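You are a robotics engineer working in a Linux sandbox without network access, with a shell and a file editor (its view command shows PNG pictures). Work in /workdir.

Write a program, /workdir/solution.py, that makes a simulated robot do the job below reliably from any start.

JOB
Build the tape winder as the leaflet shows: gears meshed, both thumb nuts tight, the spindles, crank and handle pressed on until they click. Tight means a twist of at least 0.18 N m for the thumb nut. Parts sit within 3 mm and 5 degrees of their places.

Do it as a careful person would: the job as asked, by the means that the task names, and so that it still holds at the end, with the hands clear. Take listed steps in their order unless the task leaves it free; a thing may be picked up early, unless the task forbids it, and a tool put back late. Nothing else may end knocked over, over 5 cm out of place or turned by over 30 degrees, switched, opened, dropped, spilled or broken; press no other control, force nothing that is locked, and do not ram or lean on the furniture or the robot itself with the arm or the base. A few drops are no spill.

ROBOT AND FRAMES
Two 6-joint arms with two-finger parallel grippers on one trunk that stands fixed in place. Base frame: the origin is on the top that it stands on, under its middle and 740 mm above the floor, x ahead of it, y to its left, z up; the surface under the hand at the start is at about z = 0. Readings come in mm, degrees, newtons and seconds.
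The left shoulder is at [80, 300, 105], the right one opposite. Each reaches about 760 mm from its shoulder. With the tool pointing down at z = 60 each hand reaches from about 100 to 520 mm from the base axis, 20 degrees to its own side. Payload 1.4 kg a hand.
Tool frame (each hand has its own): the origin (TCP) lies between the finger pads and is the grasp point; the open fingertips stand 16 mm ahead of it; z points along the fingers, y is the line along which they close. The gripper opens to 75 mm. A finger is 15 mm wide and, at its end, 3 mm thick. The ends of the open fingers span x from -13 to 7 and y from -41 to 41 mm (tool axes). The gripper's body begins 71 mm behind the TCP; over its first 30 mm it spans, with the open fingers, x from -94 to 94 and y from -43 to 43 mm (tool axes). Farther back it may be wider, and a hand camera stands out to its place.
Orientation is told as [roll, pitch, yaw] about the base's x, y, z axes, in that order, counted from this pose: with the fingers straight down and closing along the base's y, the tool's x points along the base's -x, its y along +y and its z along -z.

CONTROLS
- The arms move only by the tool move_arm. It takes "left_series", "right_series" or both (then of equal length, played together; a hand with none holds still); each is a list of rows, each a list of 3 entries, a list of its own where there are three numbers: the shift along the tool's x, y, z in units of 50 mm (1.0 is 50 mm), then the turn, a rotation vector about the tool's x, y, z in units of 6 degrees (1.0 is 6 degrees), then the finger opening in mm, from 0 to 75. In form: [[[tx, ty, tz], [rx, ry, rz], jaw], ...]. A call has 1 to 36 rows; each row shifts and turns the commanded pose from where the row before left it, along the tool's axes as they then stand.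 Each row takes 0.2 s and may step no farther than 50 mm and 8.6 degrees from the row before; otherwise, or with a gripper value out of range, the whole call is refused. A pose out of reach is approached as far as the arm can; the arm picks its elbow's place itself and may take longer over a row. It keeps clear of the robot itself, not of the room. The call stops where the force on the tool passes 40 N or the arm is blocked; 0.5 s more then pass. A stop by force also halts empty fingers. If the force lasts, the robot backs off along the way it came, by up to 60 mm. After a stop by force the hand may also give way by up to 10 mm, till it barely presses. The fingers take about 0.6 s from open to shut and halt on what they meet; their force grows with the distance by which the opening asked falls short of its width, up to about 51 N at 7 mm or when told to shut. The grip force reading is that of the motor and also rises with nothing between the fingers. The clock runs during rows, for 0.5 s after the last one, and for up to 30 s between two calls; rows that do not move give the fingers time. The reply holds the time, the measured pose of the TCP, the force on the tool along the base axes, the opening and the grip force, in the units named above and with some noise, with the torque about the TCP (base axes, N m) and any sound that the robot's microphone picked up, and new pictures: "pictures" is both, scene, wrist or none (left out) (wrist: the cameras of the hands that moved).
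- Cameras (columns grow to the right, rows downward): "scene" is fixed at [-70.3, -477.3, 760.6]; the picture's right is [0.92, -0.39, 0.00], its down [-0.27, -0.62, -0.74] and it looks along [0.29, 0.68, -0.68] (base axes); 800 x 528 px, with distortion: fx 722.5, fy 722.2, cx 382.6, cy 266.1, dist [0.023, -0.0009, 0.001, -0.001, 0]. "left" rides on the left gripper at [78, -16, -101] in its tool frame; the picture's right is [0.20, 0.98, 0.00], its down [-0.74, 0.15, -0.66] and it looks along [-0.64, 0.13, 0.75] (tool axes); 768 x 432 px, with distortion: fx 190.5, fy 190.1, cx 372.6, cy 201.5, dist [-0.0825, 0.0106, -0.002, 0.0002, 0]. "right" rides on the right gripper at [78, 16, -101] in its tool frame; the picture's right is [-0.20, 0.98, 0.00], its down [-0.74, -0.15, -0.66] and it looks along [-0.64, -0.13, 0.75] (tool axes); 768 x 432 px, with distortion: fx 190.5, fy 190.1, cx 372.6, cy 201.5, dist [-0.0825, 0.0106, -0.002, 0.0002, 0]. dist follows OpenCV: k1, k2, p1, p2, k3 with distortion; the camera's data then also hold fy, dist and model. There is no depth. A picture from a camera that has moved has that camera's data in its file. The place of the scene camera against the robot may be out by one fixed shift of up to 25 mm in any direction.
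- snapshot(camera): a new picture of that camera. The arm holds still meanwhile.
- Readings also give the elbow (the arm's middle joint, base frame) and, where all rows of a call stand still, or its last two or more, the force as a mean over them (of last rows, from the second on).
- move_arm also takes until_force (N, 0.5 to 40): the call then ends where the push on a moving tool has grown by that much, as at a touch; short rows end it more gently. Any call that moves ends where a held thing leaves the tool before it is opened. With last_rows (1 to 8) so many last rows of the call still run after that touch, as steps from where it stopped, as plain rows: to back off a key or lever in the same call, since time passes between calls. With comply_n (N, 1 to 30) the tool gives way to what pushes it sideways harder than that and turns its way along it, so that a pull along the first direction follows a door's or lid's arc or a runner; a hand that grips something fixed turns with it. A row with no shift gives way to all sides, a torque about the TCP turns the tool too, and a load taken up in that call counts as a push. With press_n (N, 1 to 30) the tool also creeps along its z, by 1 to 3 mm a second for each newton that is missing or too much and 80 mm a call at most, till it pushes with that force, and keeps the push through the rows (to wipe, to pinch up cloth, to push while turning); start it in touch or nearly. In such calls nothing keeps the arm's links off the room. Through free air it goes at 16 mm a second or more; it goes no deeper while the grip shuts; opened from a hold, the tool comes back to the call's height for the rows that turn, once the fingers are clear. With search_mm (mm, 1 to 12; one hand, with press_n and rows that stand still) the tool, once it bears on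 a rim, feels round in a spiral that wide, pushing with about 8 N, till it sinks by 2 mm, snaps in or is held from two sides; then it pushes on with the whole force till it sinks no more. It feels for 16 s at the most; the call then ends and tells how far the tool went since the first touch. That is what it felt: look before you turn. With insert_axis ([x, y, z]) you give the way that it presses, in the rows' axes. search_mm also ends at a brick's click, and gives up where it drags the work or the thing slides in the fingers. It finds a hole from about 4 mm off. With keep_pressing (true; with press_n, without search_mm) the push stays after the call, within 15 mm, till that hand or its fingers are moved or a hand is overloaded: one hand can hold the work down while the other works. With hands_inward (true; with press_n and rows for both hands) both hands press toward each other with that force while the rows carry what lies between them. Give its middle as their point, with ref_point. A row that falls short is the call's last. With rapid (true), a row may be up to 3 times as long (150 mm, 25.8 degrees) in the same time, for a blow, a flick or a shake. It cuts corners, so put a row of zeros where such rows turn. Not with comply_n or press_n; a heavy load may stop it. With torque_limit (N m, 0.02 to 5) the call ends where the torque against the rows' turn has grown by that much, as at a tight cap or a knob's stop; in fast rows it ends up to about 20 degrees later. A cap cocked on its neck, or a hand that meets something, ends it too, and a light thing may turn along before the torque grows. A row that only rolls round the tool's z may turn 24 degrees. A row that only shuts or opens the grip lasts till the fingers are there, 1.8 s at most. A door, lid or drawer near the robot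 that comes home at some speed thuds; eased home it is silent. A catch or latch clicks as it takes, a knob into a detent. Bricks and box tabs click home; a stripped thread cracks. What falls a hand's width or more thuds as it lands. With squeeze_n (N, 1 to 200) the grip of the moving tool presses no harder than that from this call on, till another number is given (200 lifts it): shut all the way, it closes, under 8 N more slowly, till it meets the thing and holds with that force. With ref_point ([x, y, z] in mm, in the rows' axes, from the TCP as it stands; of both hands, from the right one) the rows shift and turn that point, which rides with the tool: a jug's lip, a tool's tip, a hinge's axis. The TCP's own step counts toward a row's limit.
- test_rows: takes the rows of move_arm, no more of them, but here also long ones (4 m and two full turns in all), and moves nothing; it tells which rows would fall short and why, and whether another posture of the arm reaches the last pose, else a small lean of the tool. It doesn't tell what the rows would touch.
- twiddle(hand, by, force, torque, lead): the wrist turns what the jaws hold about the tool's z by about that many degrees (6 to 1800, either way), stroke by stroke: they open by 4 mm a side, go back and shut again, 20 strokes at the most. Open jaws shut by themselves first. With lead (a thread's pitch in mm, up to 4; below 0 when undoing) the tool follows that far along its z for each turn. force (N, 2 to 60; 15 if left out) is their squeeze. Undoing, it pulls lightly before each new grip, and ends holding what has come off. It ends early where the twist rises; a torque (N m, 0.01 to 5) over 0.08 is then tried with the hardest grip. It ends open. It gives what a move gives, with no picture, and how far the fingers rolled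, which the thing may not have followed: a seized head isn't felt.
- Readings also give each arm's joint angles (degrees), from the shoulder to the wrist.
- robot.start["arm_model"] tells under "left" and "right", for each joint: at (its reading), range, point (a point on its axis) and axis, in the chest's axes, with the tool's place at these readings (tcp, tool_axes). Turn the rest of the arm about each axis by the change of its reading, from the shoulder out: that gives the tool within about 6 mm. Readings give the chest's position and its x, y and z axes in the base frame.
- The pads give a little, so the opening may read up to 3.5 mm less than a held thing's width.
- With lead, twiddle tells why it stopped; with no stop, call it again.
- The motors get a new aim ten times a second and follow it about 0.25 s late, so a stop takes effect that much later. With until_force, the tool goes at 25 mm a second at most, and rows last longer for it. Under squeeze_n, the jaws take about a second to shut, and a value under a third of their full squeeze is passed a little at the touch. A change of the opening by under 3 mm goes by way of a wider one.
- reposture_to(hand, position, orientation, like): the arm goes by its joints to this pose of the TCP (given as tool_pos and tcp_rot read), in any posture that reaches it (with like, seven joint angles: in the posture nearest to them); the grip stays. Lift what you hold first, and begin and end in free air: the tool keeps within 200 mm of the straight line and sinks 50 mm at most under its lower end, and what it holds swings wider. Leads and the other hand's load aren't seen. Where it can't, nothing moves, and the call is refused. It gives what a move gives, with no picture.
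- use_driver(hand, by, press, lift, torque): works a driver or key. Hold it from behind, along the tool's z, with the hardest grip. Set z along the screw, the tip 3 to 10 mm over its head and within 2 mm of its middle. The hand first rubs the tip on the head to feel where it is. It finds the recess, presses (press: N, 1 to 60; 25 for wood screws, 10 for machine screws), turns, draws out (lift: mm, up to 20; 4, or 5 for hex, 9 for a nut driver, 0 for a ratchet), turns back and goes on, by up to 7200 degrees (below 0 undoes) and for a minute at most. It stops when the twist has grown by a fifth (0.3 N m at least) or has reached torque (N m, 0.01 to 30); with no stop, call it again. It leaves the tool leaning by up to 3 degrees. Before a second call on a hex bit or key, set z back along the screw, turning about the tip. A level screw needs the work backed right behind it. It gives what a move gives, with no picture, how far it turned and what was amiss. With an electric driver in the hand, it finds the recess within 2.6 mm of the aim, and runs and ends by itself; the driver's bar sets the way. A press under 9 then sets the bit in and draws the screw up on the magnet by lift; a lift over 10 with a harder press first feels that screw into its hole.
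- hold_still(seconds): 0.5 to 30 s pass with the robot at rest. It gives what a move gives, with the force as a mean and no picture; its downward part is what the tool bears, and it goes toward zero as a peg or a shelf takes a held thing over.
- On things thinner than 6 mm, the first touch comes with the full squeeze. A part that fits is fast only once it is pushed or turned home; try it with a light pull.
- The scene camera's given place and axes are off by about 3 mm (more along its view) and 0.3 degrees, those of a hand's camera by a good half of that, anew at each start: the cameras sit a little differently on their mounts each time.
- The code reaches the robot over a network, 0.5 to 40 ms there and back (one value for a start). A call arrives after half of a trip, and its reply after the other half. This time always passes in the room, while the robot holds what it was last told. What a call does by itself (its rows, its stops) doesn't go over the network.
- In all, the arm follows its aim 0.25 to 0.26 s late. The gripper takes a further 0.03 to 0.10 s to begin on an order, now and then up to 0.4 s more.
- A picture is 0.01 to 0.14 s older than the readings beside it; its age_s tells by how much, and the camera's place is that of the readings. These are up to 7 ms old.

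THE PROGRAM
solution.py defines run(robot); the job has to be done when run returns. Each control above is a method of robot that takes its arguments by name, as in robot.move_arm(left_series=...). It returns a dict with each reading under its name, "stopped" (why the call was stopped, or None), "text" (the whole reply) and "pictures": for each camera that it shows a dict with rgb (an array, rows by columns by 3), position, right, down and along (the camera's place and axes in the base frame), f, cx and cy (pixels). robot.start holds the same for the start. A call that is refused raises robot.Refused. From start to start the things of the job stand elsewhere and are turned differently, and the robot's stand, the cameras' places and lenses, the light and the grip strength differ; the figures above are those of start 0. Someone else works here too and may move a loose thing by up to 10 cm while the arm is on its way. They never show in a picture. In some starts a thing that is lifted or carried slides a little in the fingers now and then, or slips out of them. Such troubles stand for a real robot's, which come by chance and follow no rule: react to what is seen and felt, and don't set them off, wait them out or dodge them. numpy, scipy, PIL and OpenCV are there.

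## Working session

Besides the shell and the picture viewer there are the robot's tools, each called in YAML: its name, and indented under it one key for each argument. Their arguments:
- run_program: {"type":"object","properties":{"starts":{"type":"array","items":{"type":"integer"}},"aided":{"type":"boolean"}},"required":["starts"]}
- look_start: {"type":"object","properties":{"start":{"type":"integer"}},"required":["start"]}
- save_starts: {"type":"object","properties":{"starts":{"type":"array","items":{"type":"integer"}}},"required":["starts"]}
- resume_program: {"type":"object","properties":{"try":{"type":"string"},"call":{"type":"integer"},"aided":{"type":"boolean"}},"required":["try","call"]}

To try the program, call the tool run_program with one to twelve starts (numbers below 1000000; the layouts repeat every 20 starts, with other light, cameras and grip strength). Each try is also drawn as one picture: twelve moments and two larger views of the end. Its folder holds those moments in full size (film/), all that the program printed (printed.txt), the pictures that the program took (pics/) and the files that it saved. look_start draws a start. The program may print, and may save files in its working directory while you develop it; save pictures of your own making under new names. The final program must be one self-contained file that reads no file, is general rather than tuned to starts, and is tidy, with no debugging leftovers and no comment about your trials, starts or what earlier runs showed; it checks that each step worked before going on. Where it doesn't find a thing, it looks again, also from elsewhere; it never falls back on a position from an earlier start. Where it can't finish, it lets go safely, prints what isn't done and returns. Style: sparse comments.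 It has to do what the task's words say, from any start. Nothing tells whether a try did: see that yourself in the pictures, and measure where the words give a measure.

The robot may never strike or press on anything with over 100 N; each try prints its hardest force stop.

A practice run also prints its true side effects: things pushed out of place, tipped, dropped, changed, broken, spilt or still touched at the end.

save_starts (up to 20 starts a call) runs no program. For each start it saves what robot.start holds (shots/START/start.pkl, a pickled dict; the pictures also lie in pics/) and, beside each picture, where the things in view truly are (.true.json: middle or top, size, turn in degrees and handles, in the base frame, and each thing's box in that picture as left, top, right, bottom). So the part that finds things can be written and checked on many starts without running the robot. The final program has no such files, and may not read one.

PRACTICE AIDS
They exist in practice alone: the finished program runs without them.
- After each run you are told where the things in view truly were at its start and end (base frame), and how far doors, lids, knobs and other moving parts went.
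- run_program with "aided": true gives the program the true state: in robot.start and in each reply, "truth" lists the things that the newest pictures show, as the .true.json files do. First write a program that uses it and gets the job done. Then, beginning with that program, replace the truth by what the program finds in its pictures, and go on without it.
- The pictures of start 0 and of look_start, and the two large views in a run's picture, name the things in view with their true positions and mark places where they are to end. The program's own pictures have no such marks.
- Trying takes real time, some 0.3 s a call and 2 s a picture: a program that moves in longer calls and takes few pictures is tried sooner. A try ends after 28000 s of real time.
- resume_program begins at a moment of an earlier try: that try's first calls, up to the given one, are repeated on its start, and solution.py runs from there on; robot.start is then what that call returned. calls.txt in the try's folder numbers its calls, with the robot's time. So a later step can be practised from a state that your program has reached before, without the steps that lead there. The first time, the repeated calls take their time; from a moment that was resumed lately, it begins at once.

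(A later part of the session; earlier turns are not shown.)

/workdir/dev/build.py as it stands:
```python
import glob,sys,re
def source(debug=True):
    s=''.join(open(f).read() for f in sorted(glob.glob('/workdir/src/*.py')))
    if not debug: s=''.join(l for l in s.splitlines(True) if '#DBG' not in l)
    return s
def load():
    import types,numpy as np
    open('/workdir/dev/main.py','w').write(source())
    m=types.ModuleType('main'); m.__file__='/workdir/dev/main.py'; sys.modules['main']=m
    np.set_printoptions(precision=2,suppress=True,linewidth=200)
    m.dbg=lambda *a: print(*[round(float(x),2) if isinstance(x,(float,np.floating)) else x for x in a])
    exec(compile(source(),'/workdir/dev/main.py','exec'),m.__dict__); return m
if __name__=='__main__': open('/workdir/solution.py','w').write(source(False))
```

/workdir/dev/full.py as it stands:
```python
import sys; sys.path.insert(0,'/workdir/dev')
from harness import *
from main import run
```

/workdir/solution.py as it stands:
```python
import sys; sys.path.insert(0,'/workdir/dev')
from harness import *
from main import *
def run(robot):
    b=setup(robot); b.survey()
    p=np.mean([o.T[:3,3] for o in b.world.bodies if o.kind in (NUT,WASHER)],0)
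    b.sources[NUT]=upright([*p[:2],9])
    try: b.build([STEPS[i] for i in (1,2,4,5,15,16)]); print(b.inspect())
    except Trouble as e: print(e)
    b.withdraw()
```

```bash
cd /workdir; cat src/e_world.py; cat dev/harness.py
```

```text
# ---------------------------------------------------------------- what is where

TOOL, REACH = "tool", 510.


class Body:
    """A part. `T` is its pose on its parent: the table (None), the tool or the base."""

    def __init__(self, kind, index):
        self.kind, self.index = kind, index
        self.T, self.parent, self.last, self.rough = None, None, None, False
        self.state = slice(24 + 6 * index, 30 + 6 * index)


class World:
    """The filter. Its first 24 states: joint offsets, the stand's height and tilt, sag, the camera's mount, and a
    leftover error that fades as the arm moves on. Six more follow for each body, and for the fingers' outline."""
    ARM = np.r_[[2.5 * DEG] * 6, 5, [.8 * DEG] * 2, [.5 * DEG] * 3, spread(2, .25), spread(.6, .18)]

    def __init__(self, arm):
        self.arm = arm
        self.bodies = [Body(kind, i) for i, kind in enumerate(KIT)]
        self.base, self.fingers = self.bodies[0], Body(None, len(KIT))
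        self.fingers.T, self.fingers.parent = np.eye(4), TOOL
        self.given_mount = inv(arm.read) @ self.given_camera(arm.robot.start)
        self.x, self.last = np.zeros(24), arm.read
        self.forget()

    def forget(self):
        self.P = np.diag(np.r_[self.ARM, np.zeros(6 * len(KIT)), spread(.3, .2)] ** 2)
        for body in self.known():
            self.set(body, body.T, self.doubt(body))

    @staticmethod
    def doubt(body):
        return spread((25, 25, 8 if body.rough and body.kind is not BASE else .4), (.1, .1, 12 if body.kind.turns or body.kind.teeth else 0))

    @staticmethod
    def given_camera(reply):
        picture = reply["pictures"]["left"]
        return frame(picture["position"], [picture[k] for k in ("right", "down", "along")])

    def body(self, kind):
        return self.bodies[KIT.index(kind)]

    def known(self):
        return [b for b in self.bodies if b.T is not None and (b.parent is not self.base or self.base.T is not None)]

    def lose(self, body, rough=True):
        """Gives up a body's place. A rough one may no longer stand at the height it was laid out at."""
        if body in self.known():
            body.last = self.place_of(body)[:3, 3]
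        body.rough |= rough
        self.set(body, None, np.zeros(6))

    def set(self, body, T, sigma, parent=None):
        body.T, body.parent = T, parent
        self.P[body.state] = self.P[:, body.state] = 0
        self.loosen(body, sigma)

    def loosen(self, body, sigma):
        self.P[body.state, body.state] += np.diag(np.square(sigma))

    def tool_at(self, q, x):
        _, pivots, _ = self.arm.chain(q)
        out = norm(pivots[:, :2] - pivots[0, :2], axis=1)
        sag = np.r_[0, x[9:12] * (out[4] - out[1:4]) / 250, 0, 0]
        stand = nudged(pose(pivots[0]), np.r_[0, 0, x[6:9], 0]) @ pose(-pivots[0])
        return nudged(stand @ self.arm.fk(q + x[:6] + sag), x[18:24])

    def tool(self):
        return self.tool_at(self.arm.q, self.x)

    def reading_for(self, goal):
        """What the arm will read with the tool truly at the goal."""
        read, q = goal, None
        for _ in range(4):
            q = self.arm.ik(read, q)
            read = goal @ inv(self.tool_at(q, self.x)) @ self.arm.fk(q)
        return read

    def angles_for(self, goals):
        """Joint readings that take the tool along a row of poses."""
        angles = [self.arm.ik(self.reading_for(goals[0]))]
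        for goal in goals[1:]:
            q = angles[-1]
            for _ in range(2):
                q = self.arm.ik(goal @ inv(self.tool_at(q, self.x)) @ self.arm.fk(q), q)
            angles.append(q)
        return angles

    def place_of(self, body):
        return body.T if body.parent is None else (self.tool() if body.parent is TOOL else self.base.T) @ body.T

    def view(self):
        """The picture of the last reply."""
        arm = self.arm
        read = self.given_camera(arm.reply) @ inv(self.given_mount)
        view = View(arm.reply["pictures"]["left"], arm.ik(read), arm.width, nudged(self.given_mount, self.x[12:18]))
        view.read = read
        return view

    def advance(self, view):
        step = between(self.last, view.read)
        keep = .95 * np.exp(-norm(step[:3]) / 120 - norm(step[3:]))
        self.last = view.read
        self.x[18:24] *= keep
        self.P[18:24] *= keep
        self.P[:, 18:24] *= keep
        self.P[18:24, 18:24] += np.diag(self.ARM[18:] ** 2) * (1 - keep ** 2)

    def arrange(self, view, d=None):
        """Poses of all known bodies for a change `d` of the states; it sets the view's camera to match."""
        d = np.zeros(len(self.P)) if d is None else d
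        x = self.x + d[:24]
        view.tool = self.tool_at(view.q, x)
        view.T = view.tool @ nudged(self.given_mount, x[12:18])
        placed = {}
        for body in self.known():
            T = nudged(body.T, d[body.state])
            placed[body] = T if body.parent is None else (view.tool if body.parent is TOOL else placed[self.base]) @ T
        return placed

    def twists(self, view, placed):
        """For each body: how the states shift and turn it against the camera, taken about its own origin."""
        size = len(self.P)

        def own(T, parent, states):
            J = np.zeros((6, size))
            J[:, states] = lever(-T[:3, 3]) @ np.kron(np.eye(2), parent[:3, :3])
            return J

        tool, here = np.zeros((6, size)), self.tool_at(view.q, self.x)
        for i in [*range(12), *range(18, 24)]:
            tool[:, i] = lever(-here[:3, 3]) @ between(here, self.tool_at(view.q, self.x + np.eye(24)[i] * 1e-4)) * 1e4
        camera = tool + own(view.T, view.tool, slice(12, 18))
        result = {}
        for body, T in {**placed, self.fingers: view.tool}.items():
            if body.parent is None:
                J = own(T, np.eye(4), body.state)
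            elif body.parent is TOOL:
                J = tool + own(T, view.tool, body.state)
            else:
                J = own(placed[self.base], np.eye(4), self.base.state) + own(T, placed[self.base], body.state)
            result[body] = lever(T[:3, 3]) @ (J - camera)
        return result

    def evidence(self, view, body, T, edges, scale):
        """Information matrix and vector that the edges give on a body's pose, less what model errors could fake."""
        local, uv, normal, weight = edges
        points = at(T, local)
        seen = view.project(points)
        miss = ((uv - seen) * normal).sum(1)
        g = np.stack([((view.project(points + e * .01) - seen) * normal).sum(1) * 100 for e in np.eye(3)], 1)
        J = np.c_[g, np.cross(points - T[:3, 3], g)]
        w = weight / (scale ** 2 + miss ** 2) * np.exp(-(miss / (5 * scale)) ** 2)
        H, b = J.T @ (J * w[:, None]), J.T @ (w * miss)
        radius = body.kind.radius if body.kind else 40
        ray = points.mean(0) - view.eye
        slack = np.diag(np.r_[[norm(ray) / 550] * 3, [.8 / radius] * 3] ** 2) * scale
        slack[:3, :3] += np.outer(ray, ray) * (norm(ray) / 500 / radius) ** 2 * scale
        shrink = np.linalg.inv(np.eye(6) + H @ slack)
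        return shrink @ H, shrink @ b, np.mean((np.abs(miss) < .7) * weight)

    def blur(self, view, J, T):
        """How far off, in pixels, a body may be expected."""
        return np.sqrt(np.trace(J[:3] @ self.P @ J[:3].T)) * view.K[0, 0] / max(norm(T[:3, 3] - view.eye), 100)

    def fit(self, view, bodies, fingers=False):
        """Fits the bodies to the view. Returns the change of the states, its information, and each body's agreement."""
        size = len(self.P)
        d, H = np.zeros(size), np.zeros((size, size))
        placed = self.arrange(view)
        twists = self.twists(view, placed)
        reach = {b: np.clip(2.5 * self.blur(view, twists[b], placed[b]), 3, 14) for b in bodies}
        widest = max(reach.values(), default=3)
        stages = [(COARSE, 1., 3.), (COARSE, .6, 2.)] * int(widest > 5) + [(COARSE, .3, 1.5), (FINE, 2., .8), (FINE, 1.2, .45)]
        agreement, toothed = {}, set()
        for use, span, scale in stages:
            if span == 2.:
                for body in bodies:
                    turn = view.tooth_turn(body, placed) if body.kind.teeth else None
                    if turn is not None:
                        body.T = body.T @ upright((0, 0, 0), turn)
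                        toothed.add(body)
                placed = self.arrange(view, d)
            edges = {b: view.edges(b, placed, use | TEETH * (b in toothed), max(3, round(reach[b] * span))
                                   if use == COARSE else span * (1.5 if b is self.base else 1)) for b in bodies}
            if fingers:
                edges[self.fingers] = view.finger_edges(view.tool @ nudged(self.fingers.T, d[self.fingers.state]), use, span)
            for _ in range(3):
                H, b, agreement = np.zeros((size, size)), np.zeros(size), {}
                poses = {**placed, self.fingers: view.tool @ nudged(self.fingers.T, d[self.fingers.state])}
                for body, found in edges.items():
                    if found is not None and len(found[0]) > 5:
                        own_H, own_b, agreement[body] = self.evidence(view, body, poses[body], found, scale)
                        H += twists[body].T @ own_H @ twists[body]
                        b += twists[body].T @ own_b
                d = self.P @ np.linalg.solve(np.eye(size) + H @ self.P, b + H @ d)
                placed = self.arrange(view, d)
        view.found, view.toothed = edges, toothed  #DBG
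        return d, H, agreement

    def see(self, view, fingers=False):
        """Takes a picture into the filter, leaving out the bodies that it contradicts. Returns each body's support."""
        self.advance(view)
        placed = self.arrange(view)
        bodies = [b for b in placed if len(view.window(b.kind, placed[b])) >= 20]
        for attempt in range(2):
            d, H, view.agreement = self.fit(view, bodies, fingers)
            placed = self.arrange(view, d)
            view.supports = {b: view.support(b, placed) for b in placed}
            sound = [b for b in bodies if view.supports[b] is None or view.supports[b] > .45]
            if len(sound) == len(bodies):
                break
            bodies = sound
        self.x += d[:24]
        for body in self.known() + [self.fingers]:
            body.T = nudged(body.T, d[body.state])
        self.P = np.linalg.solve(np.eye(len(d)) + self.P @ H, self.P)
        self.P = (self.P + self.P.T) / 2
        return view.supports

    def relocate(self, view, body, poses, sigma):
        """Starts the body afresh from the first pose, or another that the view bears out clearly better."""
        merits = []
        for T in poses:
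            self.set(body, T, sigma, body.parent)
            d, _, agreement = self.fit(view, [body])
            merits.append((agreement.get(body, 0) * (view.support(body, self.arrange(view, d)) or 0), nudged(T, d[body.state])))
        dbg("  relocate", body.kind.name, [round(m[0], 2) for m in merits])  #DBG
        merits[0] = 1.3 * merits[0][0] + .03, merits[0][1]
        self.set(body, max(merits, key=lambda m: m[0])[1], sigma, body.parent)
        self.see(view)

    def overlap(self, view, body, T, others, blob):
        """Slides a pose over the table till its outline lies on the blob. Returns their overlap and that pose."""
        level, best = at(T, body.kind.middle)[2], (0, T)
        centre = view.on_level(blob.mean(0), level)[0]
        for _ in range(3):
            grid = view.window(body.kind, T, 6, 900)
            if len(grid) < 20:
                break
            code, _, colour = view.cast(grid, {**others, body: T})
            mine = code // 64 == body.index
            own = mine & (colour == body.kind.colour)
            there = (sample(view.labels, grid, cv2.INTER_NEAREST) == body.kind.colour) & (own | (code < 0) | (~mine & (colour != body.kind.colour)))
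            if own.sum() < 10:
                break
            area = own.sum() * max(1., norm(grid[1:] - grid[:-1], axis=1).min()) ** 2
            score = (own & there).sum() / (own | there).sum() * min(1, 1.3 * area / len(blob))
            best = max(best, (score, T), key=lambda pair: pair[0])
            T = nudged(T, np.r_[centre - view.on_level(grid[own].mean(0), level)[0], 0, 0, 0])
        return best

    def blobs(self, view, colour, placed):
        """Patches of the colour on the table that no known body accounts for."""
        count, labels, stats, _ = cv2.connectedComponentsWithStats(((view.labels == colour) & (view.free > 2)).astype("u1"))
        for i in np.flatnonzero(stats[1:, 4] >= 25) + 1:
            x, y, w, h = stats[i, :4]
            blob = np.argwhere(labels[y:y + h, x:x + w] == i)[:, ::-1] + [x, y]
            some = blob[::1 + len(blob) // 200]
            code, _, expected = view.cast(some, placed)
            known = np.mean((code >= 0) & ((expected == colour) | (expected == ANY))) > .3
            if not known and view.rays(blob.mean(0))[0, 2] < -.4 and view.on_level(blob.mean(0), 15)[0, 0] < REACH:
                yield blob

    def guesses(self, view, body, blob):
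        kind = body.kind
        points = view.on_level(blob[::1 + len(blob) // 200], kind.rest + kind.middle[2] * (kind is not BASE))
        yaws = [0.]
        if kind.turns:
            long = np.linalg.eigh(np.cov(points[:, :2].T))[1][:, 1]
            yaws = np.arctan2(-long[0], long[1]) + np.array([0, 180, -12, 12, 168, 192]) * DEG
        for yaw in yaws:
            T = upright((0, 0, kind.rest), yaw)
            T[:2, 3] = points.mean(0)[:2] - at(T, kind.middle)[:2]
            yield T

    def discover(self, view, wanted):
        """Looks in the view for those of the bodies that have no known place. Returns the ones that it found."""
        found = []
        for colour in dict.fromkeys(b.kind.colour for b in wanted):
            while True:
                placed = self.arrange(view)
                kinds = {b.kind: b for b in wanted[::-1] if b.T is None and b.kind.colour == colour}
                options = []
                for blob in self.blobs(view, colour, placed) if kinds else ():
                    rivals = {**{k: Body(k, 99) for k in KIT if k.colour == colour}, **kinds}
                    tries = [(*self.overlap(view, body, T, placed, blob), body) for body in rivals.values()
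                             if .15 < self.bulk(view, body.kind, blob) < 3 for T in self.guesses(view, body, blob)]
                    options += sorted(tries, key=lambda t: t[0])[-1:]
                options = sorted((t for t in options if t[0] > .5 and t[2] in wanted), key=lambda t: -t[0])
                before = len(found)
                for score, T, body in options:
                    body = next((b for b in wanted if b.kind is body.kind and b.T is None), None)
                    if body and self.confirm(view, body, T):
                        found.append(body)
                        dbg("found", body.kind.name, round(score, 2), body.T[:3, 3], heading(body.T) / DEG, view.merit)  #DBG
                if len(found) == before:
                    break
        return found

    @staticmethod
    def bulk(view, kind, blob):
        """A blob's area against that of the part's outline, were it standing there."""
        centre = view.on_level(blob.mean(0), kind.rest + kind.middle[2] * (kind is not BASE))[0]
        hull = cv2.convexHull(view.project(kind.points - kind.middle + centre).astype("f4"))
        return len(blob) / (cv2.contourArea(hull) + 1)

    def confirm(self, view, body, T):
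        """Adopts the pose, or its reverse, if the body's edges bear it out."""
        results = []
        body.rough |= body.last is not None and norm(T[:2, 3] - body.last[:2]) > 18
        for turn in (0, np.pi) if body.kind.turns else (0,):
            about = pose(body.kind.middle)
            self.set(body, T @ about @ upright((0, 0, 0), turn) @ inv(about), self.doubt(body))
            d, _, agreement = self.fit(view, [body])
            placed = self.arrange(view, d)
            if (view.support(body, placed) or 0) > .6 and body in agreement:
                camera = view.T
                self.arrange(view)
                flat = view.T @ inv(camera) @ placed[body]
                results.append((agreement[body], upright([*flat[:2, 3], (flat if body.rough else T)[2, 3]], heading(flat))))
        view.merit = [round(r[0], 2) for r in results]  #DBG
        merit, T = max(results, key=lambda r: r[0], default=(0, None))
        self.set(body, T if merit > .2 else None, self.doubt(body))
        return body.T is not None
import sys,os,pickle,time,json,traceback,cv2,numpy as np
sys.path.insert(0,'/workdir/dev')
import build; from show import overlay
M=build.load()
M.dbg_builder=lambda r:setup(r)
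class Spy:
    def __init__(s,robot,n0=0):
        s._r=robot; s.start=robot.start; s.Refused=robot.Refused; s.n=n0; s.f=open('calls.pkl','ab'); s.loud=False
    def __getattr__(s,name):
        f=getattr(s._r,name)
        def call(**kw):
            r=f(**kw); s.n+=1
            pickle.dump((s.n,name,kw,{k:v for k,v in r.items() if k!='pictures'},{c:{k:(v if k!='rgb' else cv2.imencode('.png',v)[1]) for k,v in p.items()} for c,p in r.get('pictures',{}).items()}),s.f); s.f.flush()
            extra=[l for l in r['text'].split('\n') if not l.startswith(('time','left_','right_','chest','left joints','right joints','stops so','truth'))]
            if r['stopped'] or extra or s.loud: M.dbg(f'   [{s.n} t={r["time"]}]',name,{k:v for k,v in kw.items() if 'series' not in k and k not in('pictures','insert_axis')},r['stopped'],'|'.join(extra)[:300],r['left_force'])
            if r.get('pictures') and 'truth' in r: M.dbg('   truth',[(t['name'],t['centre'],t['yaw'],t['tilt']) for t in r['truth'] if t['name'].startswith(('crank','double','spindle'))])
            return r
        return call
def setup(robot,ck=None):
    log=open('log.txt','a'); S={'n':0}
    def dbg(*a): print(*[round(float(x),2) if isinstance(x,(float,np.floating)) else x for x in a],file=log,flush=True)
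    def dbg_view(b,v):
        os.makedirs('ov',exist_ok=True); cv2.imwrite(f'ov/{spy.n:03d}.jpg',overlay(M,b.world,v),[1,92])
        pl=b.world.arrange(v); pickle.dump((spy.n,v.T,v.q,v.width,{o.index:T for o,T in pl.items()},{o.index:s for o,s in v.supports.items()},{o.index:s for o,s in v.agreement.items()}),open('views.pkl','ab'))
        low=' '.join(f'{o.kind.name[:5]}{o.index}:{s:.1f}/{v.agreement.get(o,0):.1f}' for o,s in v.supports.items() if s is not None and (s<.5 or v.agreement.get(o,1)<.3))
        dbg(f'   pic{spy.n} nu',b.world.x[18:21],low)
    M.dbg,M.dbg_view=dbg,dbg_view; M.dbg_rows=lambda a:None
    if ck:
        st=pickle.load(open(ck,'rb')); spy=Spy(robot,st['n']); now=robot.start; spy.start=st['start']; b=M.Builder(spy); restore(b,st); b.arm.take(now)
    else:
        spy=Spy(robot); pickle.dump(robot.start,open('start.pkl','wb')); b=M.Builder(spy)
    def dbg_mark(name):
        os.makedirs('ck',exist_ok=True); pickle.dump(state(b),open(f'ck/{spy.n:03d}.pkl','wb')); dbg(f'== {name} call {spy.n} t={b.arm.reply["time"]} real={time.time()-t0:.0f}')
    t0=time.time(); M.dbg_mark=dbg_mark
    return b
def enc(v): return ('B',v.index) if isinstance(v,M.Body) else ('L',[enc(x) for x in v]) if isinstance(v,list) else ('D',[(enc(k),enc(x)) for k,x in v.items()]) if isinstance(v,dict) else ('V',v)
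def dec(e,B): return B[e[1]] if e[0]=='B' else [dec(x,B) for x in e[1]] if e[0]=='L' else {dec(k,B):dec(x,B) for k,x in e[1]} if e[0]=='D' else (M.TOOL if isinstance(e[1],str) and e[1]=='tool' else e[1])
def state(b):
    w=b.world; f=lambda o,skip:{k:enc(v) for k,v in o.__dict__.items() if k not in skip}
    st={k:v for k,v in b.robot.start.items()}; st['pictures']={'left':{k:v for k,v in st['pictures']['left'].items() if k!='rgb'}}
    return dict(n=b.robot.n,start=st,b=f(b,('robot','arm','world')),w=f(w,('arm','bodies')),a=f(b.arm,('robot','reply')),B=[f(o,('kind',)) for o in w.bodies+[w.fingers]])
def restore(b,st):
    B=b.world.bodies+[b.world.fingers]
    for o,d in [(b,st['b']),(b.world,st['w']),(b.arm,st['a'])]+list(zip(B,st['B'])):
        for k,e in d.items(): setattr(o,k,dec(e,B))
def calls(run):
    f=open(f'/workdir/runs/{run}/calls.pkl','rb'); out={}
    while True:
        try: n,name,kw,r,p=pickle.load(f)
        except EOFError: return out
        r['pictures']={c:{k:(v if k!='rgb' else cv2.imdecode(v,1)) for k,v in q.items()} for c,q in p.items()}; out[n]=(name,kw,r)
```

```bash
cd /workdir; cp dev/full.py solution.py; nproc
```

```text
2
```

run_program:
  starts: [53,54,55,56,57,58]
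  aided: true

```text
start 53: the program ran to its end; ended at 1068 s after 366 calls; force stops 0; side effects: none; picture: runs/020_start53/film.png
truly, at the start (base frame, mm): winder base middle [305.0, 200.0, 38.0], turned -90.0 degrees; ball bearing middle [239.0, 17.0, 19.0], turned -90.0 degrees; ball bearing middle [239.0, -45.0, 19.0], turned -90.0 degrees; ball bearing middle [239.0, -107.0, 19.0], turned -90.0 degrees; crank gear middle [224.0, 524.0, 28.0], turned -98.0 degrees; double gear middle [207.0, 405.0, 23.0], turned -98.0 degrees; spindle gear middle [279.0, 390.0, 32.0], turned -98.0 degrees; cassette deck middle [357.0, 444.0, 26.0], turned -98.0 degrees; pillar middle [401.0, 17.0, 26.0], turned -90.0 degrees; washer middle [293.0, 17.0, 19.0], turned -90.0 degrees; pillar middle [401.0, -45.0, 26.0], turned -90.0 degrees; washer middle [293.0, -45.0, 19.0], turned -90.0 degrees; thumb nut middle [347.0, 17.0, 16.0], turned -90.0 degrees; thumb nut middle [347.0, -45.0, 16.0], turned -90.0 degrees; drive spindle middle [293.0, -107.0, 20.0], turned -90.0 degrees; idler spindle middle [347.0, -107.0, 20.0], turned -90.0 degrees
truly, at the end (base frame, mm): winder base middle [305.0, 200.0, 38.0], turned -90.0 degrees; crank gear middle [260.0, 136.0, 37.0], turned -19.0 degrees; double gear middle [299.0, 157.0, 32.0], turned 114.0 degrees; cassette deck middle [335.0, 201.0, 58.0], turned -90.0 degrees; pillar middle [335.0, 133.0, 33.0], turned -162.0 degrees; washer middle [335.0, 132.0, 59.0], turned -135.0 degrees; pillar middle [335.0, 268.0, 33.0], turned -51.0 degrees; washer middle [336.0, 268.0, 59.0], turned -123.0 degrees; thumb nut middle [335.0, 132.0, 67.0], turned -150.0 degrees; thumb nut middle [335.0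, 268.0, 67.0], turned 130.0 degrees; drive spindle middle [335.0, 180.0, 69.0], turned 174.0 degrees; idler spindle middle [335.0, 222.0, 69.0], turned -115.0 degrees; crank arm middle [246.0, 129.0, 55.0], turned -152.0 degrees; crank handle middle [229.0, 119.0, 67.0], turned 56.0 degrees; pink record cloth middle [634.0, -244.0, 15.0]; winder parts board middle [320.0, -44.0, 11.0], turned -90.0 degrees
thumb nut: tightened with 0.33 N m
thumb nut: tightened with 0.28 N m
The tape winder is built.

start 54: the program ran to its end; ended at 1065 s after 376 calls; force stops 0; side effects: none; picture: runs/020_start54/film.png
truly, at the start (base frame, mm): winder base middle [305.0, 200.0, 38.0], turned -90.0 degrees; ball bearing middle [239.0, 17.0, 19.0], turned -90.0 degrees; ball bearing middle [239.0, -45.0, 19.0], turned -90.0 degrees; ball bearing middle [239.0, -107.0, 19.0], turned -90.0 degrees; crank gear middle [272.0, 535.0, 28.0], turned -99.0 degrees; double gear middle [253.0, 417.0, 23.0], turned -99.0 degrees; spindle gear middle [325.0, 400.0, 32.0], turned -99.0 degrees; cassette deck middle [404.0, 454.0, 26.0], turned -99.0 degrees; pillar middle [401.0, 17.0, 26.0], turned -90.0 degrees; washer middle [293.0, 17.0, 19.0], turned -90.0 degrees; pillar middle [401.0, -45.0, 26.0], turned -90.0 degrees; washer middle [293.0, -45.0, 19.0], turned -90.0 degrees; thumb nut middle [347.0, 17.0, 16.0], turned -90.0 degrees; thumb nut middle [347.0, -45.0, 16.0], turned -90.0 degrees; drive spindle middle [293.0, -107.0, 20.0], turned -90.0 degrees; idler spindle middle [347.0, -107.0, 20.0], turned -90.0 degrees
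truly, at the end (base frame, mm): winder base middle [305.0, 200.0, 38.0], turned -90.0 degrees; crank gear middle [260.0, 136.0, 37.0], turned -5.0 degrees; double gear middle [299.0, 157.0, 32.0], turned 113.0 degrees; cassette deck middle [335.0, 201.0, 58.0], turned -90.0 degrees; pillar middle [335.0, 133.0, 33.0], turned -1.0 degrees; washer middle [335.0, 132.0, 59.0], turned -136.0 degrees; thumb nut middle [335.0, 132.0, 67.0], turned -85.0 degrees; thumb nut middle [335.0, 268.0, 67.0], turned -71.0 degrees; drive spindle middle [335.0, 180.0, 69.0], turned 179.0 degrees; idler spindle middle [336.0, 222.0, 69.0], turned -115.0 degrees; crank arm middle [247.0, 128.0, 56.0], turned -150.0 degrees; crank handle middle [230.0, 118.0, 67.0], turned -140.0 degrees; pink record cloth middle [634.0, -244.0, 15.0]; winder parts board middle [320.0, -45.0, 11.0], turned -90.0 degrees; leaflet middle [596.0, 209.0, 133.0], turned -91.0 degrees; gear board middle [330.0, 465.0, 9.0], turned -99.0 degrees
thumb nut: it does not go on
thumb nut: tightened with 0.37 N m
thumb nut: tightened with 0.32 N m
crank: it does not go on
The tape winder is built.

start 55: the program ran to its end; ended at 1117 s after 401 calls; force stops 0; side effects: none; picture: runs/020_start55/film.png
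truly, at the start (base frame, mm): winder base middle [265.0, 187.0, 38.0], turned -97.0 degrees; ball bearing middle [239.0, 17.0, 19.0], turned -90.0 degrees; ball bearing middle [239.0, -45.0, 19.0], turned -90.0 degrees; ball bearing middle [239.0, -107.0, 19.0], turned -90.0 degrees; crank gear middle [252.0, 501.0, 28.0], turned -90.0 degrees; double gear middle [251.0, 381.0, 23.0], turned -90.0 degrees; spindle gear middle [324.0, 375.0, 32.0], turned -90.0 degrees; cassette deck middle [394.0, 439.0, 26.0], turned -90.0 degrees; pillar middle [401.0, 17.0, 26.0], turned -90.0 degrees; washer middle [293.0, 17.0, 19.0], turned -90.0 degrees; pillar middle [401.0, -45.0, 26.0], turned -90.0 degrees; washer middle [293.0, -45.0, 19.0], turned -90.0 degrees; thumb nut middle [347.0, 17.0, 16.0], turned -90.0 degrees; thumb nut middle [347.0, -45.0, 16.0], turned -90.0 degrees; drive spindle middle [293.0, -107.0, 20.0], turned -90.0 degrees; idler spindle middle [347.0, -107.0, 20.0], turned -90.0 degrees
truly, at the end (base frame, mm): winder base middle [265.0, 187.0, 38.0], turned -97.0 degrees; crank gear middle [212.0, 129.0, 37.0], turned -20.0 degrees; double gear middle [254.0, 145.0, 32.0], turned -174.0 degrees; cassette deck middle [295.0, 183.0, 58.0], turned -98.0 degrees; washer middle [286.0, 116.0, 59.0], turned -144.0 degrees; thumb nut middle [286.0, 116.0, 67.0], turned -157.0 degrees; thumb nut middle [303.0, 250.0, 67.0], turned 79.0 degrees; drive spindle middle [292.0, 163.0, 69.0], turned 179.0 degrees; idler spindle middle [298.0, 204.0, 69.0], turned -120.0 degrees; crank arm middle [198.0, 123.0, 56.0], turned -156.0 degrees; crank handle middle [180.0, 115.0, 67.0], turned -147.0 degrees; pink record cloth middle [634.0, -244.0, 15.0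]; winder parts board middle [320.0, -45.0, 11.0], turned -90.0 degrees; gear board middle [319.0, 440.0, 9.0], turned -90.0 degrees; leaflet middle [594.0, 241.0, 133.0], turned -85.0 degrees
bearing: it does not go on
double gear: it does not go on
thumb nut: tightened with 0.39 N m
thumb nut: it does not go on
thumb nut: tightened with 0.44 N m
The tape winder is built.

start 56: the program ran to its end; ended at 1130 s after 385 calls; force stops 0; side effects: none; picture: runs/020_start56/film.png
truly, at the start (base frame, mm): winder base middle [305.0, 200.0, 38.0], turned -90.0 degrees; ball bearing middle [239.0, 17.0, 19.0], turned -90.0 degrees; ball bearing middle [239.0, -45.0, 19.0], turned -90.0 degrees; ball bearing middle [239.0, -107.0, 19.0], turned -90.0 degrees; crank gear middle [250.0, 530.0, 28.0], turned -94.0 degrees; double gear middle [242.0, 411.0, 23.0], turned -94.0 degrees; spindle gear middle [314.0, 401.0, 32.0], turned -94.0 degrees; cassette deck middle [388.0, 461.0, 26.0], turned -94.0 degrees; pillar middle [401.0, 17.0, 26.0], turned -90.0 degrees; washer middle [293.0, 17.0, 19.0], turned -90.0 degrees; pillar middle [401.0, -45.0, 26.0], turned -90.0 degrees; washer middle [293.0, -45.0, 19.0], turned -90.0 degrees; thumb nut middle [347.0, 17.0, 16.0], turned -90.0 degrees; thumb nut middle [347.0, -45.0, 16.0], turned -90.0 degrees; drive spindle middle [293.0, -107.0, 20.0], turned -90.0 degrees; idler spindle middle [347.0, -107.0, 20.0], turned -90.0 degrees
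truly, at the end (base frame, mm): winder base middle [305.0, 200.0, 38.0], turned -90.0 degrees; crank gear middle [260.0, 136.0, 37.0], turned -6.0 degrees; double gear middle [299.0, 157.0, 32.0], turned -179.0 degrees; spindle gear middle [335.0, 180.0, 41.0], turned 141.0 degrees; cassette deck middle [335.0, 200.0, 58.0], turned -90.0 degrees; pillar middle [336.0, 132.0, 33.0], turned -163.0 degrees; washer middle [336.0, 132.0, 59.0], turned -129.0 degrees; pillar middle [335.0, 268.0, 33.0], turned -52.0 degrees; washer middle [336.0, 268.0, 59.0], turned -122.0 degrees; thumb nut middle [335.0, 132.0, 67.0], turned -149.0 degrees; thumb nut middle [335.0, 268.0, 67.0], turned 132.0 degrees; drive spindle middle [335.0, 180.0, 69.0], turned 161.0 degrees; idler spindle middle [335.0, 222.0, 69.0], turned -115.0 degrees; crank arm middle [247.0, 128.0, 56.0], turned -150.0 degrees; crank handle middle [230.0, 118.0, 67.0], turned 56.0 degrees; pink record cloth middle [634.0, -244.0, 15.0]
thumb nut: tightened with 0.37 N m
thumb nut: tightened with 0.30 N m
The tape winder is built.

start 57: the program ran to its end; ended at 1090 s after 379 calls; force stops 0; side effects: none; picture: runs/020_start57/film.png
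truly, at the start (base frame, mm): winder base middle [305.0, 200.0, 38.0], turned -90.0 degrees; ball bearing middle [239.0, 17.0, 19.0], turned -90.0 degrees; ball bearing middle [239.0, -45.0, 19.0], turned -90.0 degrees; ball bearing middle [239.0, -107.0, 19.0], turned -90.0 degrees; crank gear middle [244.0, 516.0, 28.0], turned -90.0 degrees; double gear middle [243.0, 396.0, 23.0], turned -90.0 degrees; spindle gear middle [316.0, 390.0, 32.0], turned -90.0 degrees; cassette deck middle [387.0, 455.0, 26.0], turned -90.0 degrees; pillar middle [401.0, 17.0, 26.0], turned -90.0 degrees; washer middle [293.0, 17.0, 19.0], turned -90.0 degrees; pillar middle [401.0, -45.0, 26.0], turned -90.0 degrees; washer middle [293.0, -45.0, 19.0], turned -90.0 degrees; thumb nut middle [347.0, 17.0, 16.0], turned -90.0 degrees; thumb nut middle [347.0, -45.0, 16.0], turned -90.0 degrees; drive spindle middle [293.0, -107.0, 20.0], turned -90.0 degrees; idler spindle middle [347.0, -107.0, 20.0], turned -90.0 degrees
truly, at the end (base frame, mm): winder base middle [305.0, 200.0, 38.0], turned -90.0 degrees; crank gear middle [260.0, 136.0, 37.0], turned 4.0 degrees; double gear middle [299.0, 157.0, 32.0], turned -172.0 degrees; spindle gear middle [335.0, 180.0, 41.0], turned -139.0 degrees; cassette deck middle [335.0, 201.0, 58.0], turned -90.0 degrees; pillar middle [335.0, 132.0, 33.0], turned -164.0 degrees; washer middle [335.0, 132.0, 59.0], turned -143.0 degrees; pillar middle [335.0, 268.0, 33.0], turned -51.0 degrees; washer middle [335.0, 269.0, 59.0], turned -124.0 degrees; thumb nut middle [335.0, 132.0, 67.0], turned -146.0 degrees; thumb nut middle [335.0, 268.0, 67.0], turned 127.0 degrees; drive spindle middle [335.0, 180.0, 69.0], turned 164.0 degrees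; idler spindle middle [335.0, 222.0, 69.0], turned -116.0 degrees; crank arm middle [246.0, 128.0, 56.0], turned -151.0 degrees; crank handle middle [229.0, 119.0, 67.0], turned 74.0 degrees; pink record cloth middle [634.0, -244.0, 15.0]
spindle gear: it does not go on
thumb nut: tightened with 0.34 N m
thumb nut: tightened with 0.37 N m
The tape winder is built.

start 58: the program ran to its end; ended at 1239 s after 436 calls; force stops 0; side effects: none; picture: runs/020_start58/film.png
truly, at the start (base frame, mm): winder base middle [305.0, 200.0, 38.0], turned -90.0 degrees; ball bearing middle [239.0, 17.0, 19.0], turned -90.0 degrees; ball bearing middle [239.0, -45.0, 19.0], turned -90.0 degrees; ball bearing middle [239.0, -107.0, 19.0], turned -90.0 degrees; crank gear middle [258.0, 522.0, 28.0], turned -90.0 degrees; double gear middle [257.0, 402.0, 23.0], turned -90.0 degrees; spindle gear middle [330.0, 397.0, 32.0], turned -90.0 degrees; cassette deck middle [401.0, 462.0, 26.0], turned -90.0 degrees; pillar middle [401.0, 17.0, 26.0], turned -90.0 degrees; washer middle [293.0, 17.0, 19.0], turned -90.0 degrees; pillar middle [401.0, -45.0, 26.0], turned -90.0 degrees; washer middle [293.0, -45.0, 19.0], turned -90.0 degrees; thumb nut middle [347.0, 17.0, 16.0], turned -90.0 degrees; thumb nut middle [347.0, -45.0, 16.0], turned -90.0 degrees; drive spindle middle [293.0, -107.0, 20.0], turned -90.0 degrees; idler spindle middle [347.0, -107.0, 20.0], turned -90.0 degrees
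truly, at the end (base frame, mm): winder base middle [305.0, 200.0, 38.0], turned -90.0 degrees; crank gear middle [260.0, 136.0, 37.0], turned 1.0 degrees; double gear middle [299.0, 158.0, 32.0], turned -166.0 degrees; spindle gear middle [335.0, 180.0, 41.0], turned 142.0 degrees; cassette deck middle [335.0, 201.0, 58.0], turned -90.0 degrees; pillar middle [335.0, 133.0, 33.0], turned -163.0 degrees; washer middle [335.0, 133.0, 59.0], turned -136.0 degrees; pillar middle [335.0, 269.0, 33.0], turned -51.0 degrees; washer middle [336.0, 268.0, 59.0], turned -122.0 degrees; thumb nut middle [335.0, 132.0, 67.0], turned -149.0 degrees; thumb nut middle [335.0, 268.0, 67.0], turned 128.0 degrees; drive spindle middle [335.0, 180.0, 69.0], turned 131.0 degrees; idler spindle middle [335.0, 222.0, 69.0], turned -115.0 degrees; crank arm middle [247.0, 128.0, 56.0], turned -151.0 degrees; crank handle middle [230.0, 119.0, 67.0], turned 59.0 degrees; pink record cloth middle [634.0, -244.0, 15.0]
thumb nut: tightened with 0.37 N m
thumb nut: tightened with 0.36 N m
drive spindle: it does not go on
drive spindle: it does not go on
The tape winder is built.
```

```bash
cd /workdir; for s in 53 54 55 56 57 58; do grep "truth" runs/020_start$s/log.txt | tail -n 5 | cut -c1-420; echo; done
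```

```text
   truth [('crank gear', [261.0, 137.0, 37.0], 165.0, 0), ('double gear', [298.0, 158.0, 32.0], -174.0, 0), ('spindle gear', [335.0, 180.0, 41.0], -145.0, 0)]
   truth [('crank gear', [260.0, 136.0, 37.0], -11.0, 3), ('double gear', [299.0, 157.0, 32.0], 100.0, 0), ('spindle gear', [335.0, 180.0, 41.0], 138.0, 0)]
   truth [('crank gear', [260.0, 136.0, 37.0], -19.0, 3), ('double gear', [299.0, 157.0, 32.0], 114.0, 0), ('spindle gear', [335.0, 180.0, 41.0], 116.0, 0)]
   truth [('crank gear', [260.0, 136.0, 37.0], -19.0, 3), ('double gear', [299.0, 157.0, 32.0], 114.0, 0), ('spindle gear', [335.0, 180.0, 41.0], 116.0, 0)]
   truth [('crank gear', [260.0, 136.0, 37.0], -19.0, 3), ('double gear', [299.0, 157.0, 32.0], 114.0, 0), ('spindle gear', [335.0, 180.0, 41.0], 116.0, 0)]

   truth [('crank gear', [261.0, 137.0, 37.0], 175.0, 1), ('double gear', [298.0, 158.0, 32.0], -171.0, 0), ('spindle gear', [335.0, 180.0, 41.0], -149.0, 0)]
   truth [('crank gear', [261.0, 136.0, 37.0], 0.0, 3), ('double gear', [299.0, 158.0, 32.0], 105.0, 0), ('spindle gear', [335.0, 180.0, 41.0], 130.0, 0)]
   truth [('crank gear', [260.0, 136.0, 37.0], -5.0, 3), ('double gear', [299.0, 157.0, 32.0], 113.0, 0), ('spindle gear', [335.0, 180.0, 41.0], 118.0, 0)]
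   truth [('crank gear', [260.0, 136.0, 37.0], -5.0, 3), ('double gear', [299.0, 157.0, 32.0], 113.0, 0), ('spindle gear', [335.0, 180.0, 41.0], 118.0, 0)]
   truth [('crank gear', [260.0, 136.0, 37.0], -5.0, 3), ('double gear', [299.0, 157.0, 32.0], 113.0, 0), ('spindle gear', [335.0, 180.0, 41.0], 118.0, 0)]

   truth [('crank gear', [213.0, 129.0, 37.0], 159.0, 1), ('double gear', [252.0, 146.0, 32.0], -97.0, 0), ('crank arm', [227.0, 136.0, 56.0], 23.0, 1)]
   truth [('crank gear', [212.0, 129.0, 37.0], -13.0, 3), ('double gear', [254.0, 145.0, 32.0], 174.0, 0), ('crank arm', [199.0, 120.0, 56.0], -149.0, 3)]
   truth [('crank gear', [212.0, 129.0, 37.0], -20.0, 3), ('double gear', [254.0, 145.0, 32.0], -174.0, 0), ('crank arm', [198.0, 123.0, 56.0], -156.0, 3)]
   truth [('crank gear', [212.0, 129.0, 37.0], -20.0, 3), ('double gear', [254.0, 145.0, 32.0], -174.0, 0), ('crank arm', [198.0, 123.0, 56.0], -156.0, 3)]
   truth [('crank gear', [212.0, 129.0, 37.0], -20.0, 3), ('double gear', [254.0, 145.0, 32.0], -174.0, 0), ('crank arm', [198.0, 123.0, 56.0], -156.0, 3)]

   truth [('crank gear', [261.0, 137.0, 37.0], 177.0, 1), ('double gear', [298.0, 158.0, 32.0], -109.0, 0), ('spindle gear', [336.0, 178.0, 41.0], -122.0, 0)]
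   truth [('crank gear', [261.0, 136.0, 37.0], 1.0, 3), ('double gear', [299.0, 157.0, 32.0], 170.0, 0), ('spindle gear', [335.0, 180.0, 41.0], 161.0, 0)]
   truth [('crank gear', [260.0, 136.0, 37.0], -6.0, 3), ('double gear', [299.0, 157.0, 32.0], -179.0, 0), ('spindle gear', [335.0, 180.0, 41.0], 141.0, 0)]
   truth [('crank gear', [260.0, 136.0, 37.0], -6.0, 3), ('double gear', [299.0, 157.0, 32.0], -179.0, 0), ('spindle gear', [335.0, 180.0, 41.0], 141.0, 0)]
   truth [('crank gear', [260.0, 136.0, 37.0], -6.0, 3), ('double gear', [299.0, 157.0, 32.0], -179.0, 0), ('spindle gear', [335.0, 180.0, 41.0], 141.0, 0)]

   truth [('crank gear', [261.0, 137.0, 37.0], -175.0, 1), ('double gear', [298.0, 158.0, 32.0], -97.0, 0), ('spindle gear', [334.0, 179.0, 41.0], -46.0, 0)]
   truth [('crank gear', [261.0, 136.0, 37.0], 11.0, 3), ('double gear', [299.0, 157.0, 32.0], 176.0, 0), ('spindle gear', [335.0, 180.0, 41.0], -121.0, 0)]
   truth [('crank gear', [260.0, 136.0, 37.0], 4.0, 3), ('double gear', [299.0, 157.0, 32.0], -172.0, 0), ('spindle gear', [335.0, 180.0, 41.0], -139.0, 0)]
   truth [('crank gear', [260.0, 136.0, 37.0], 4.0, 3), ('double gear', [299.0, 157.0, 32.0], -172.0, 0), ('spindle gear', [335.0, 180.0, 41.0], -139.0, 0)]
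   truth [('crank gear', [260.0, 136.0, 37.0], 4.0, 3), ('double gear', [299.0, 157.0, 32.0], -172.0, 0), ('spindle gear', [335.0, 180.0, 41.0], -139.0, 0)]

   truth [('crank gear', [261.0, 137.0, 37.0], -179.0, 1), ('double gear', [298.0, 158.0, 32.0], -91.0, 0), ('spindle gear', [335.0, 180.0, 41.0], -124.0, 0)]
   truth [('crank gear', [260.0, 136.0, 37.0], 6.0, 3), ('double gear', [299.0, 158.0, 32.0], -175.0, 0), ('spindle gear', [335.0, 180.0, 41.0], 157.0, 0)]
   truth [('crank gear', [260.0, 136.0, 37.0], 1.0, 3), ('double gear', [299.0, 158.0, 32.0], -166.0, 0), ('spindle gear', [335.0, 180.0, 41.0], 142.0, 0)]
   truth [('crank gear', [260.0, 136.0, 37.0], 1.0, 3), ('double gear', [299.0, 158.0, 32.0], -166.0, 0), ('spindle gear', [335.0, 180.0, 41.0], 142.0, 0)]
   truth [('crank gear', [260.0, 136.0, 37.0], 1.0, 3), ('double gear', [299.0, 158.0, 32.0], -166.0, 0), ('spindle gear', [335.0, 180.0, 41.0], 142.0, 0)]
```

View /workdir/runs/020_start53/film.png

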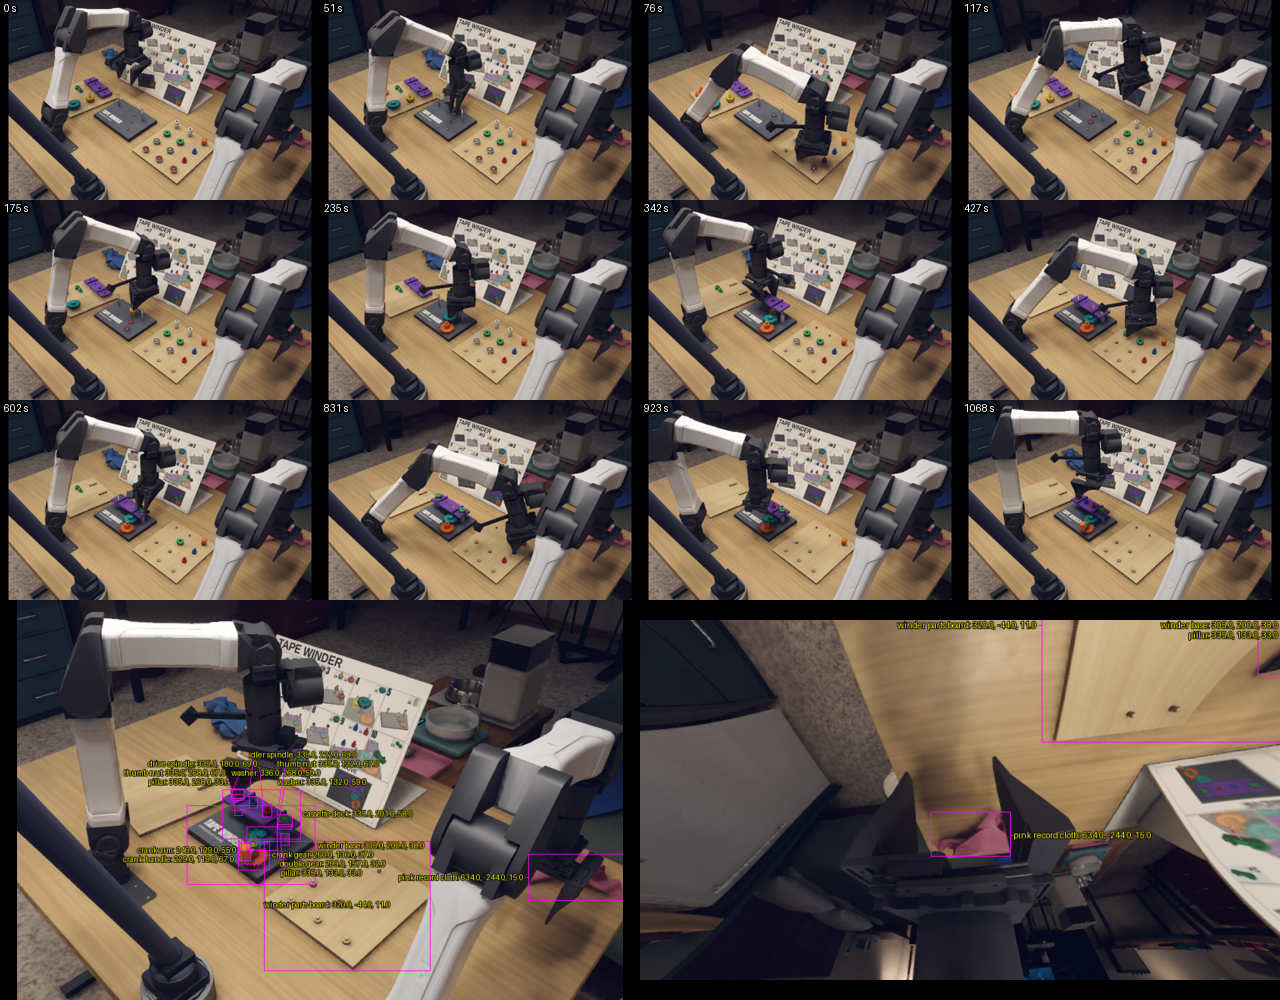

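```bash
cd /workdir; cat dev/stats.py | head -50; BAD=1 python3 dev/stats.py 020; grep -l "gone\|not where it was\|not in the fingers" runs/0[01]*/log.txt runs/020*/log.txt; grep -h "TROUBLE" runs/*/log.txt | sort | uniq -c | sort -rn
```

```text
import sys,glob,re,os
pats=sys.argv[1:]
rows={}
for p in pats:
  for d in sorted(glob.glob(f'/workdir/runs/{p}*')):
    if not os.path.exists(d+'/log.txt'): continue
    cur=None
    for l in open(d+'/log.txt'):
        l=re.sub(r' +',' ',l).replace('[ ','[').replace(' ]',']').strip()
        if l.startswith('grip '):
            m=re.match(r'grip ([a-z ]+) (\S+) (\S+) (\S+)',l); k=m.group(1)
            if cur is None or cur['k']!=k or cur.get('done'): cur=dict(k=k,run=d.split('/')[-1],ev=[]); rows.setdefault(k,[]).append(cur)
            cur['ev'].append(f'L{float(m.group(4)):.0f}')
        elif cur is None: continue
        elif l.startswith('over'): cur['ev'].append('o')
        elif l.startswith('in ['):
            v=[float(x) for x in re.search(r'\[(.*?)\]',l).group(1).split()]; cur['ev'].append(f'({v[0]:.1f},{v[1]:.1f},{v[2]:.1f}{"*" if "snap" in l else ""})')
        elif l.startswith('in hand'): cur['ev'].append('h'+l.split()[-2][:4])
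        elif l.startswith('TROUBLE'): cur['ev'].append('T:'+l.split(cur['k'])[-1].strip()[-14:].replace(' ','_'))
        elif l.startswith('left at'): cur['ev'].append('S'+'/'.join(x[:4] for x in l.split()[-2:]))
        elif l.startswith('== placed'): cur['done']=1
only=os.environ.get('K')
for k,rs in rows.items():
    if only and not any(o in k for o in only.split(',')): continue
    print('##',k)
    for r in rs:
        s=' '.join(r['ev'])
        if os.environ.get('BAD') and s.count(' o ')<=1 and 'T:' not in s: continue
        print(r['run'][:3],r['run'][9:],s[:int(os.environ.get('W',230))])
## bearing
020 55 L0 h0.57 o (0.5,1.6,5.7) (0.3,1.2,5.6) T:does_not_go_on h0.52 o (0.3,0.4,-0.6) S1.0/0.64
## spindle gear
020 57 L0 h0.96 o (-0.7,1.1,5.8) (-1.2,1.2,5.7) T:does_not_go_on h0.94 o (-0.0,-0.2,0.2) S0.91/0.81
## crank gear
## double gear
020 55 L0 h0.94 o (0.4,-6.0,6.1) T:does_not_go_on h0.9 o (0.7,1.7,0.0) S0.95/0.88
## pillar
## deck
## washer
## thumb nut
020 54 L0 h0.64 o (0.9,-0.1,5.9) (0.3,0.1,5.7) T:does_not_go_on h0.87 o (-0.1,-0.0,-1.3) S0.92/0.72
020 55 L0 h0.61 o (-0.7,1.3,5.7) (-2.7,1.9,5.8) T:does_not_go_on h0.87 o (0.1,1.5,-1.1) S0.9/0.85
## idler spindle
## drive spindle
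020 58 L12 h0.36 o (-0.4,1.1,7.5) (-1.0,1.0,2.1) (-0.6,1.0,2.3) (-1.1,1.4,2.9) T:does_not_go_on h0.63 o (-0.1,-0.1,1.7) (0.2,0.0,1.9) (-0.5,-0.2,1.7) (-0.2,0.2,1.7) o (-2.7,-0.0,6.7) (-2.6,-0.4,6.6) o (0.1,-1.7,5.7) (-0.4,-0.8,1.6) (-0.3
## crank
020 54 L0 h0.64 o (-1.3,1.1,7.8) (-2.4,2.7,3.5) T:does_not_go_on h0.63 o (-0.8,0.5,8.6) (-0.6,0.1,8.5) o (-1.1,0.1,7.4) (-1.0,-0.3,-1.6*) S0.94/0.68
## handle
runs/009_start20/log.txt
runs/009_start24/log.txt
runs/010_start42/log.txt
runs/014_start41/log.txt
runs/015_start42/log.txt
runs/015_start43/log.txt
runs/016_start44/log.txt
runs/016_start45/log.txt
runs/016_start46/log.txt
runs/016_start47/log.txt
runs/017_start45/log.txt
runs/017_start48/log.txt
runs/017_start49/log.txt
runs/018_start48/log.txt
runs/018_start50/log.txt
runs/020_start55/log.txt
runs/020_start56/log.txt
runs/020_start58/log.txt
     19 TROUBLE handle it does not go on
     11 TROUBLE bearing it does not go on
     10 TROUBLE deck it does not go on
      7 TROUBLE pillar it does not go on
      5 TROUBLE thumb nut it does not go on
      4 TROUBLE crank it does not go on
      3 TROUBLE spindle gear it does not go on
      3 TROUBLE double gear it does not go on
      2 TROUBLE washer it does not go on
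      2 TROUBLE idler spindle it does not go on
      2 TROUBLE handle it is not where it was
      2 TROUBLE drive spindle it does not go on
      2 TROUBLE crank gear it does not go on
      1 TROUBLE handle it fell off
      1 TROUBLE handle it did not stay where it was put
      1 TROUBLE drive spindle the fingers missed it
      1 TROUBLE crank gear it is not where it was
```

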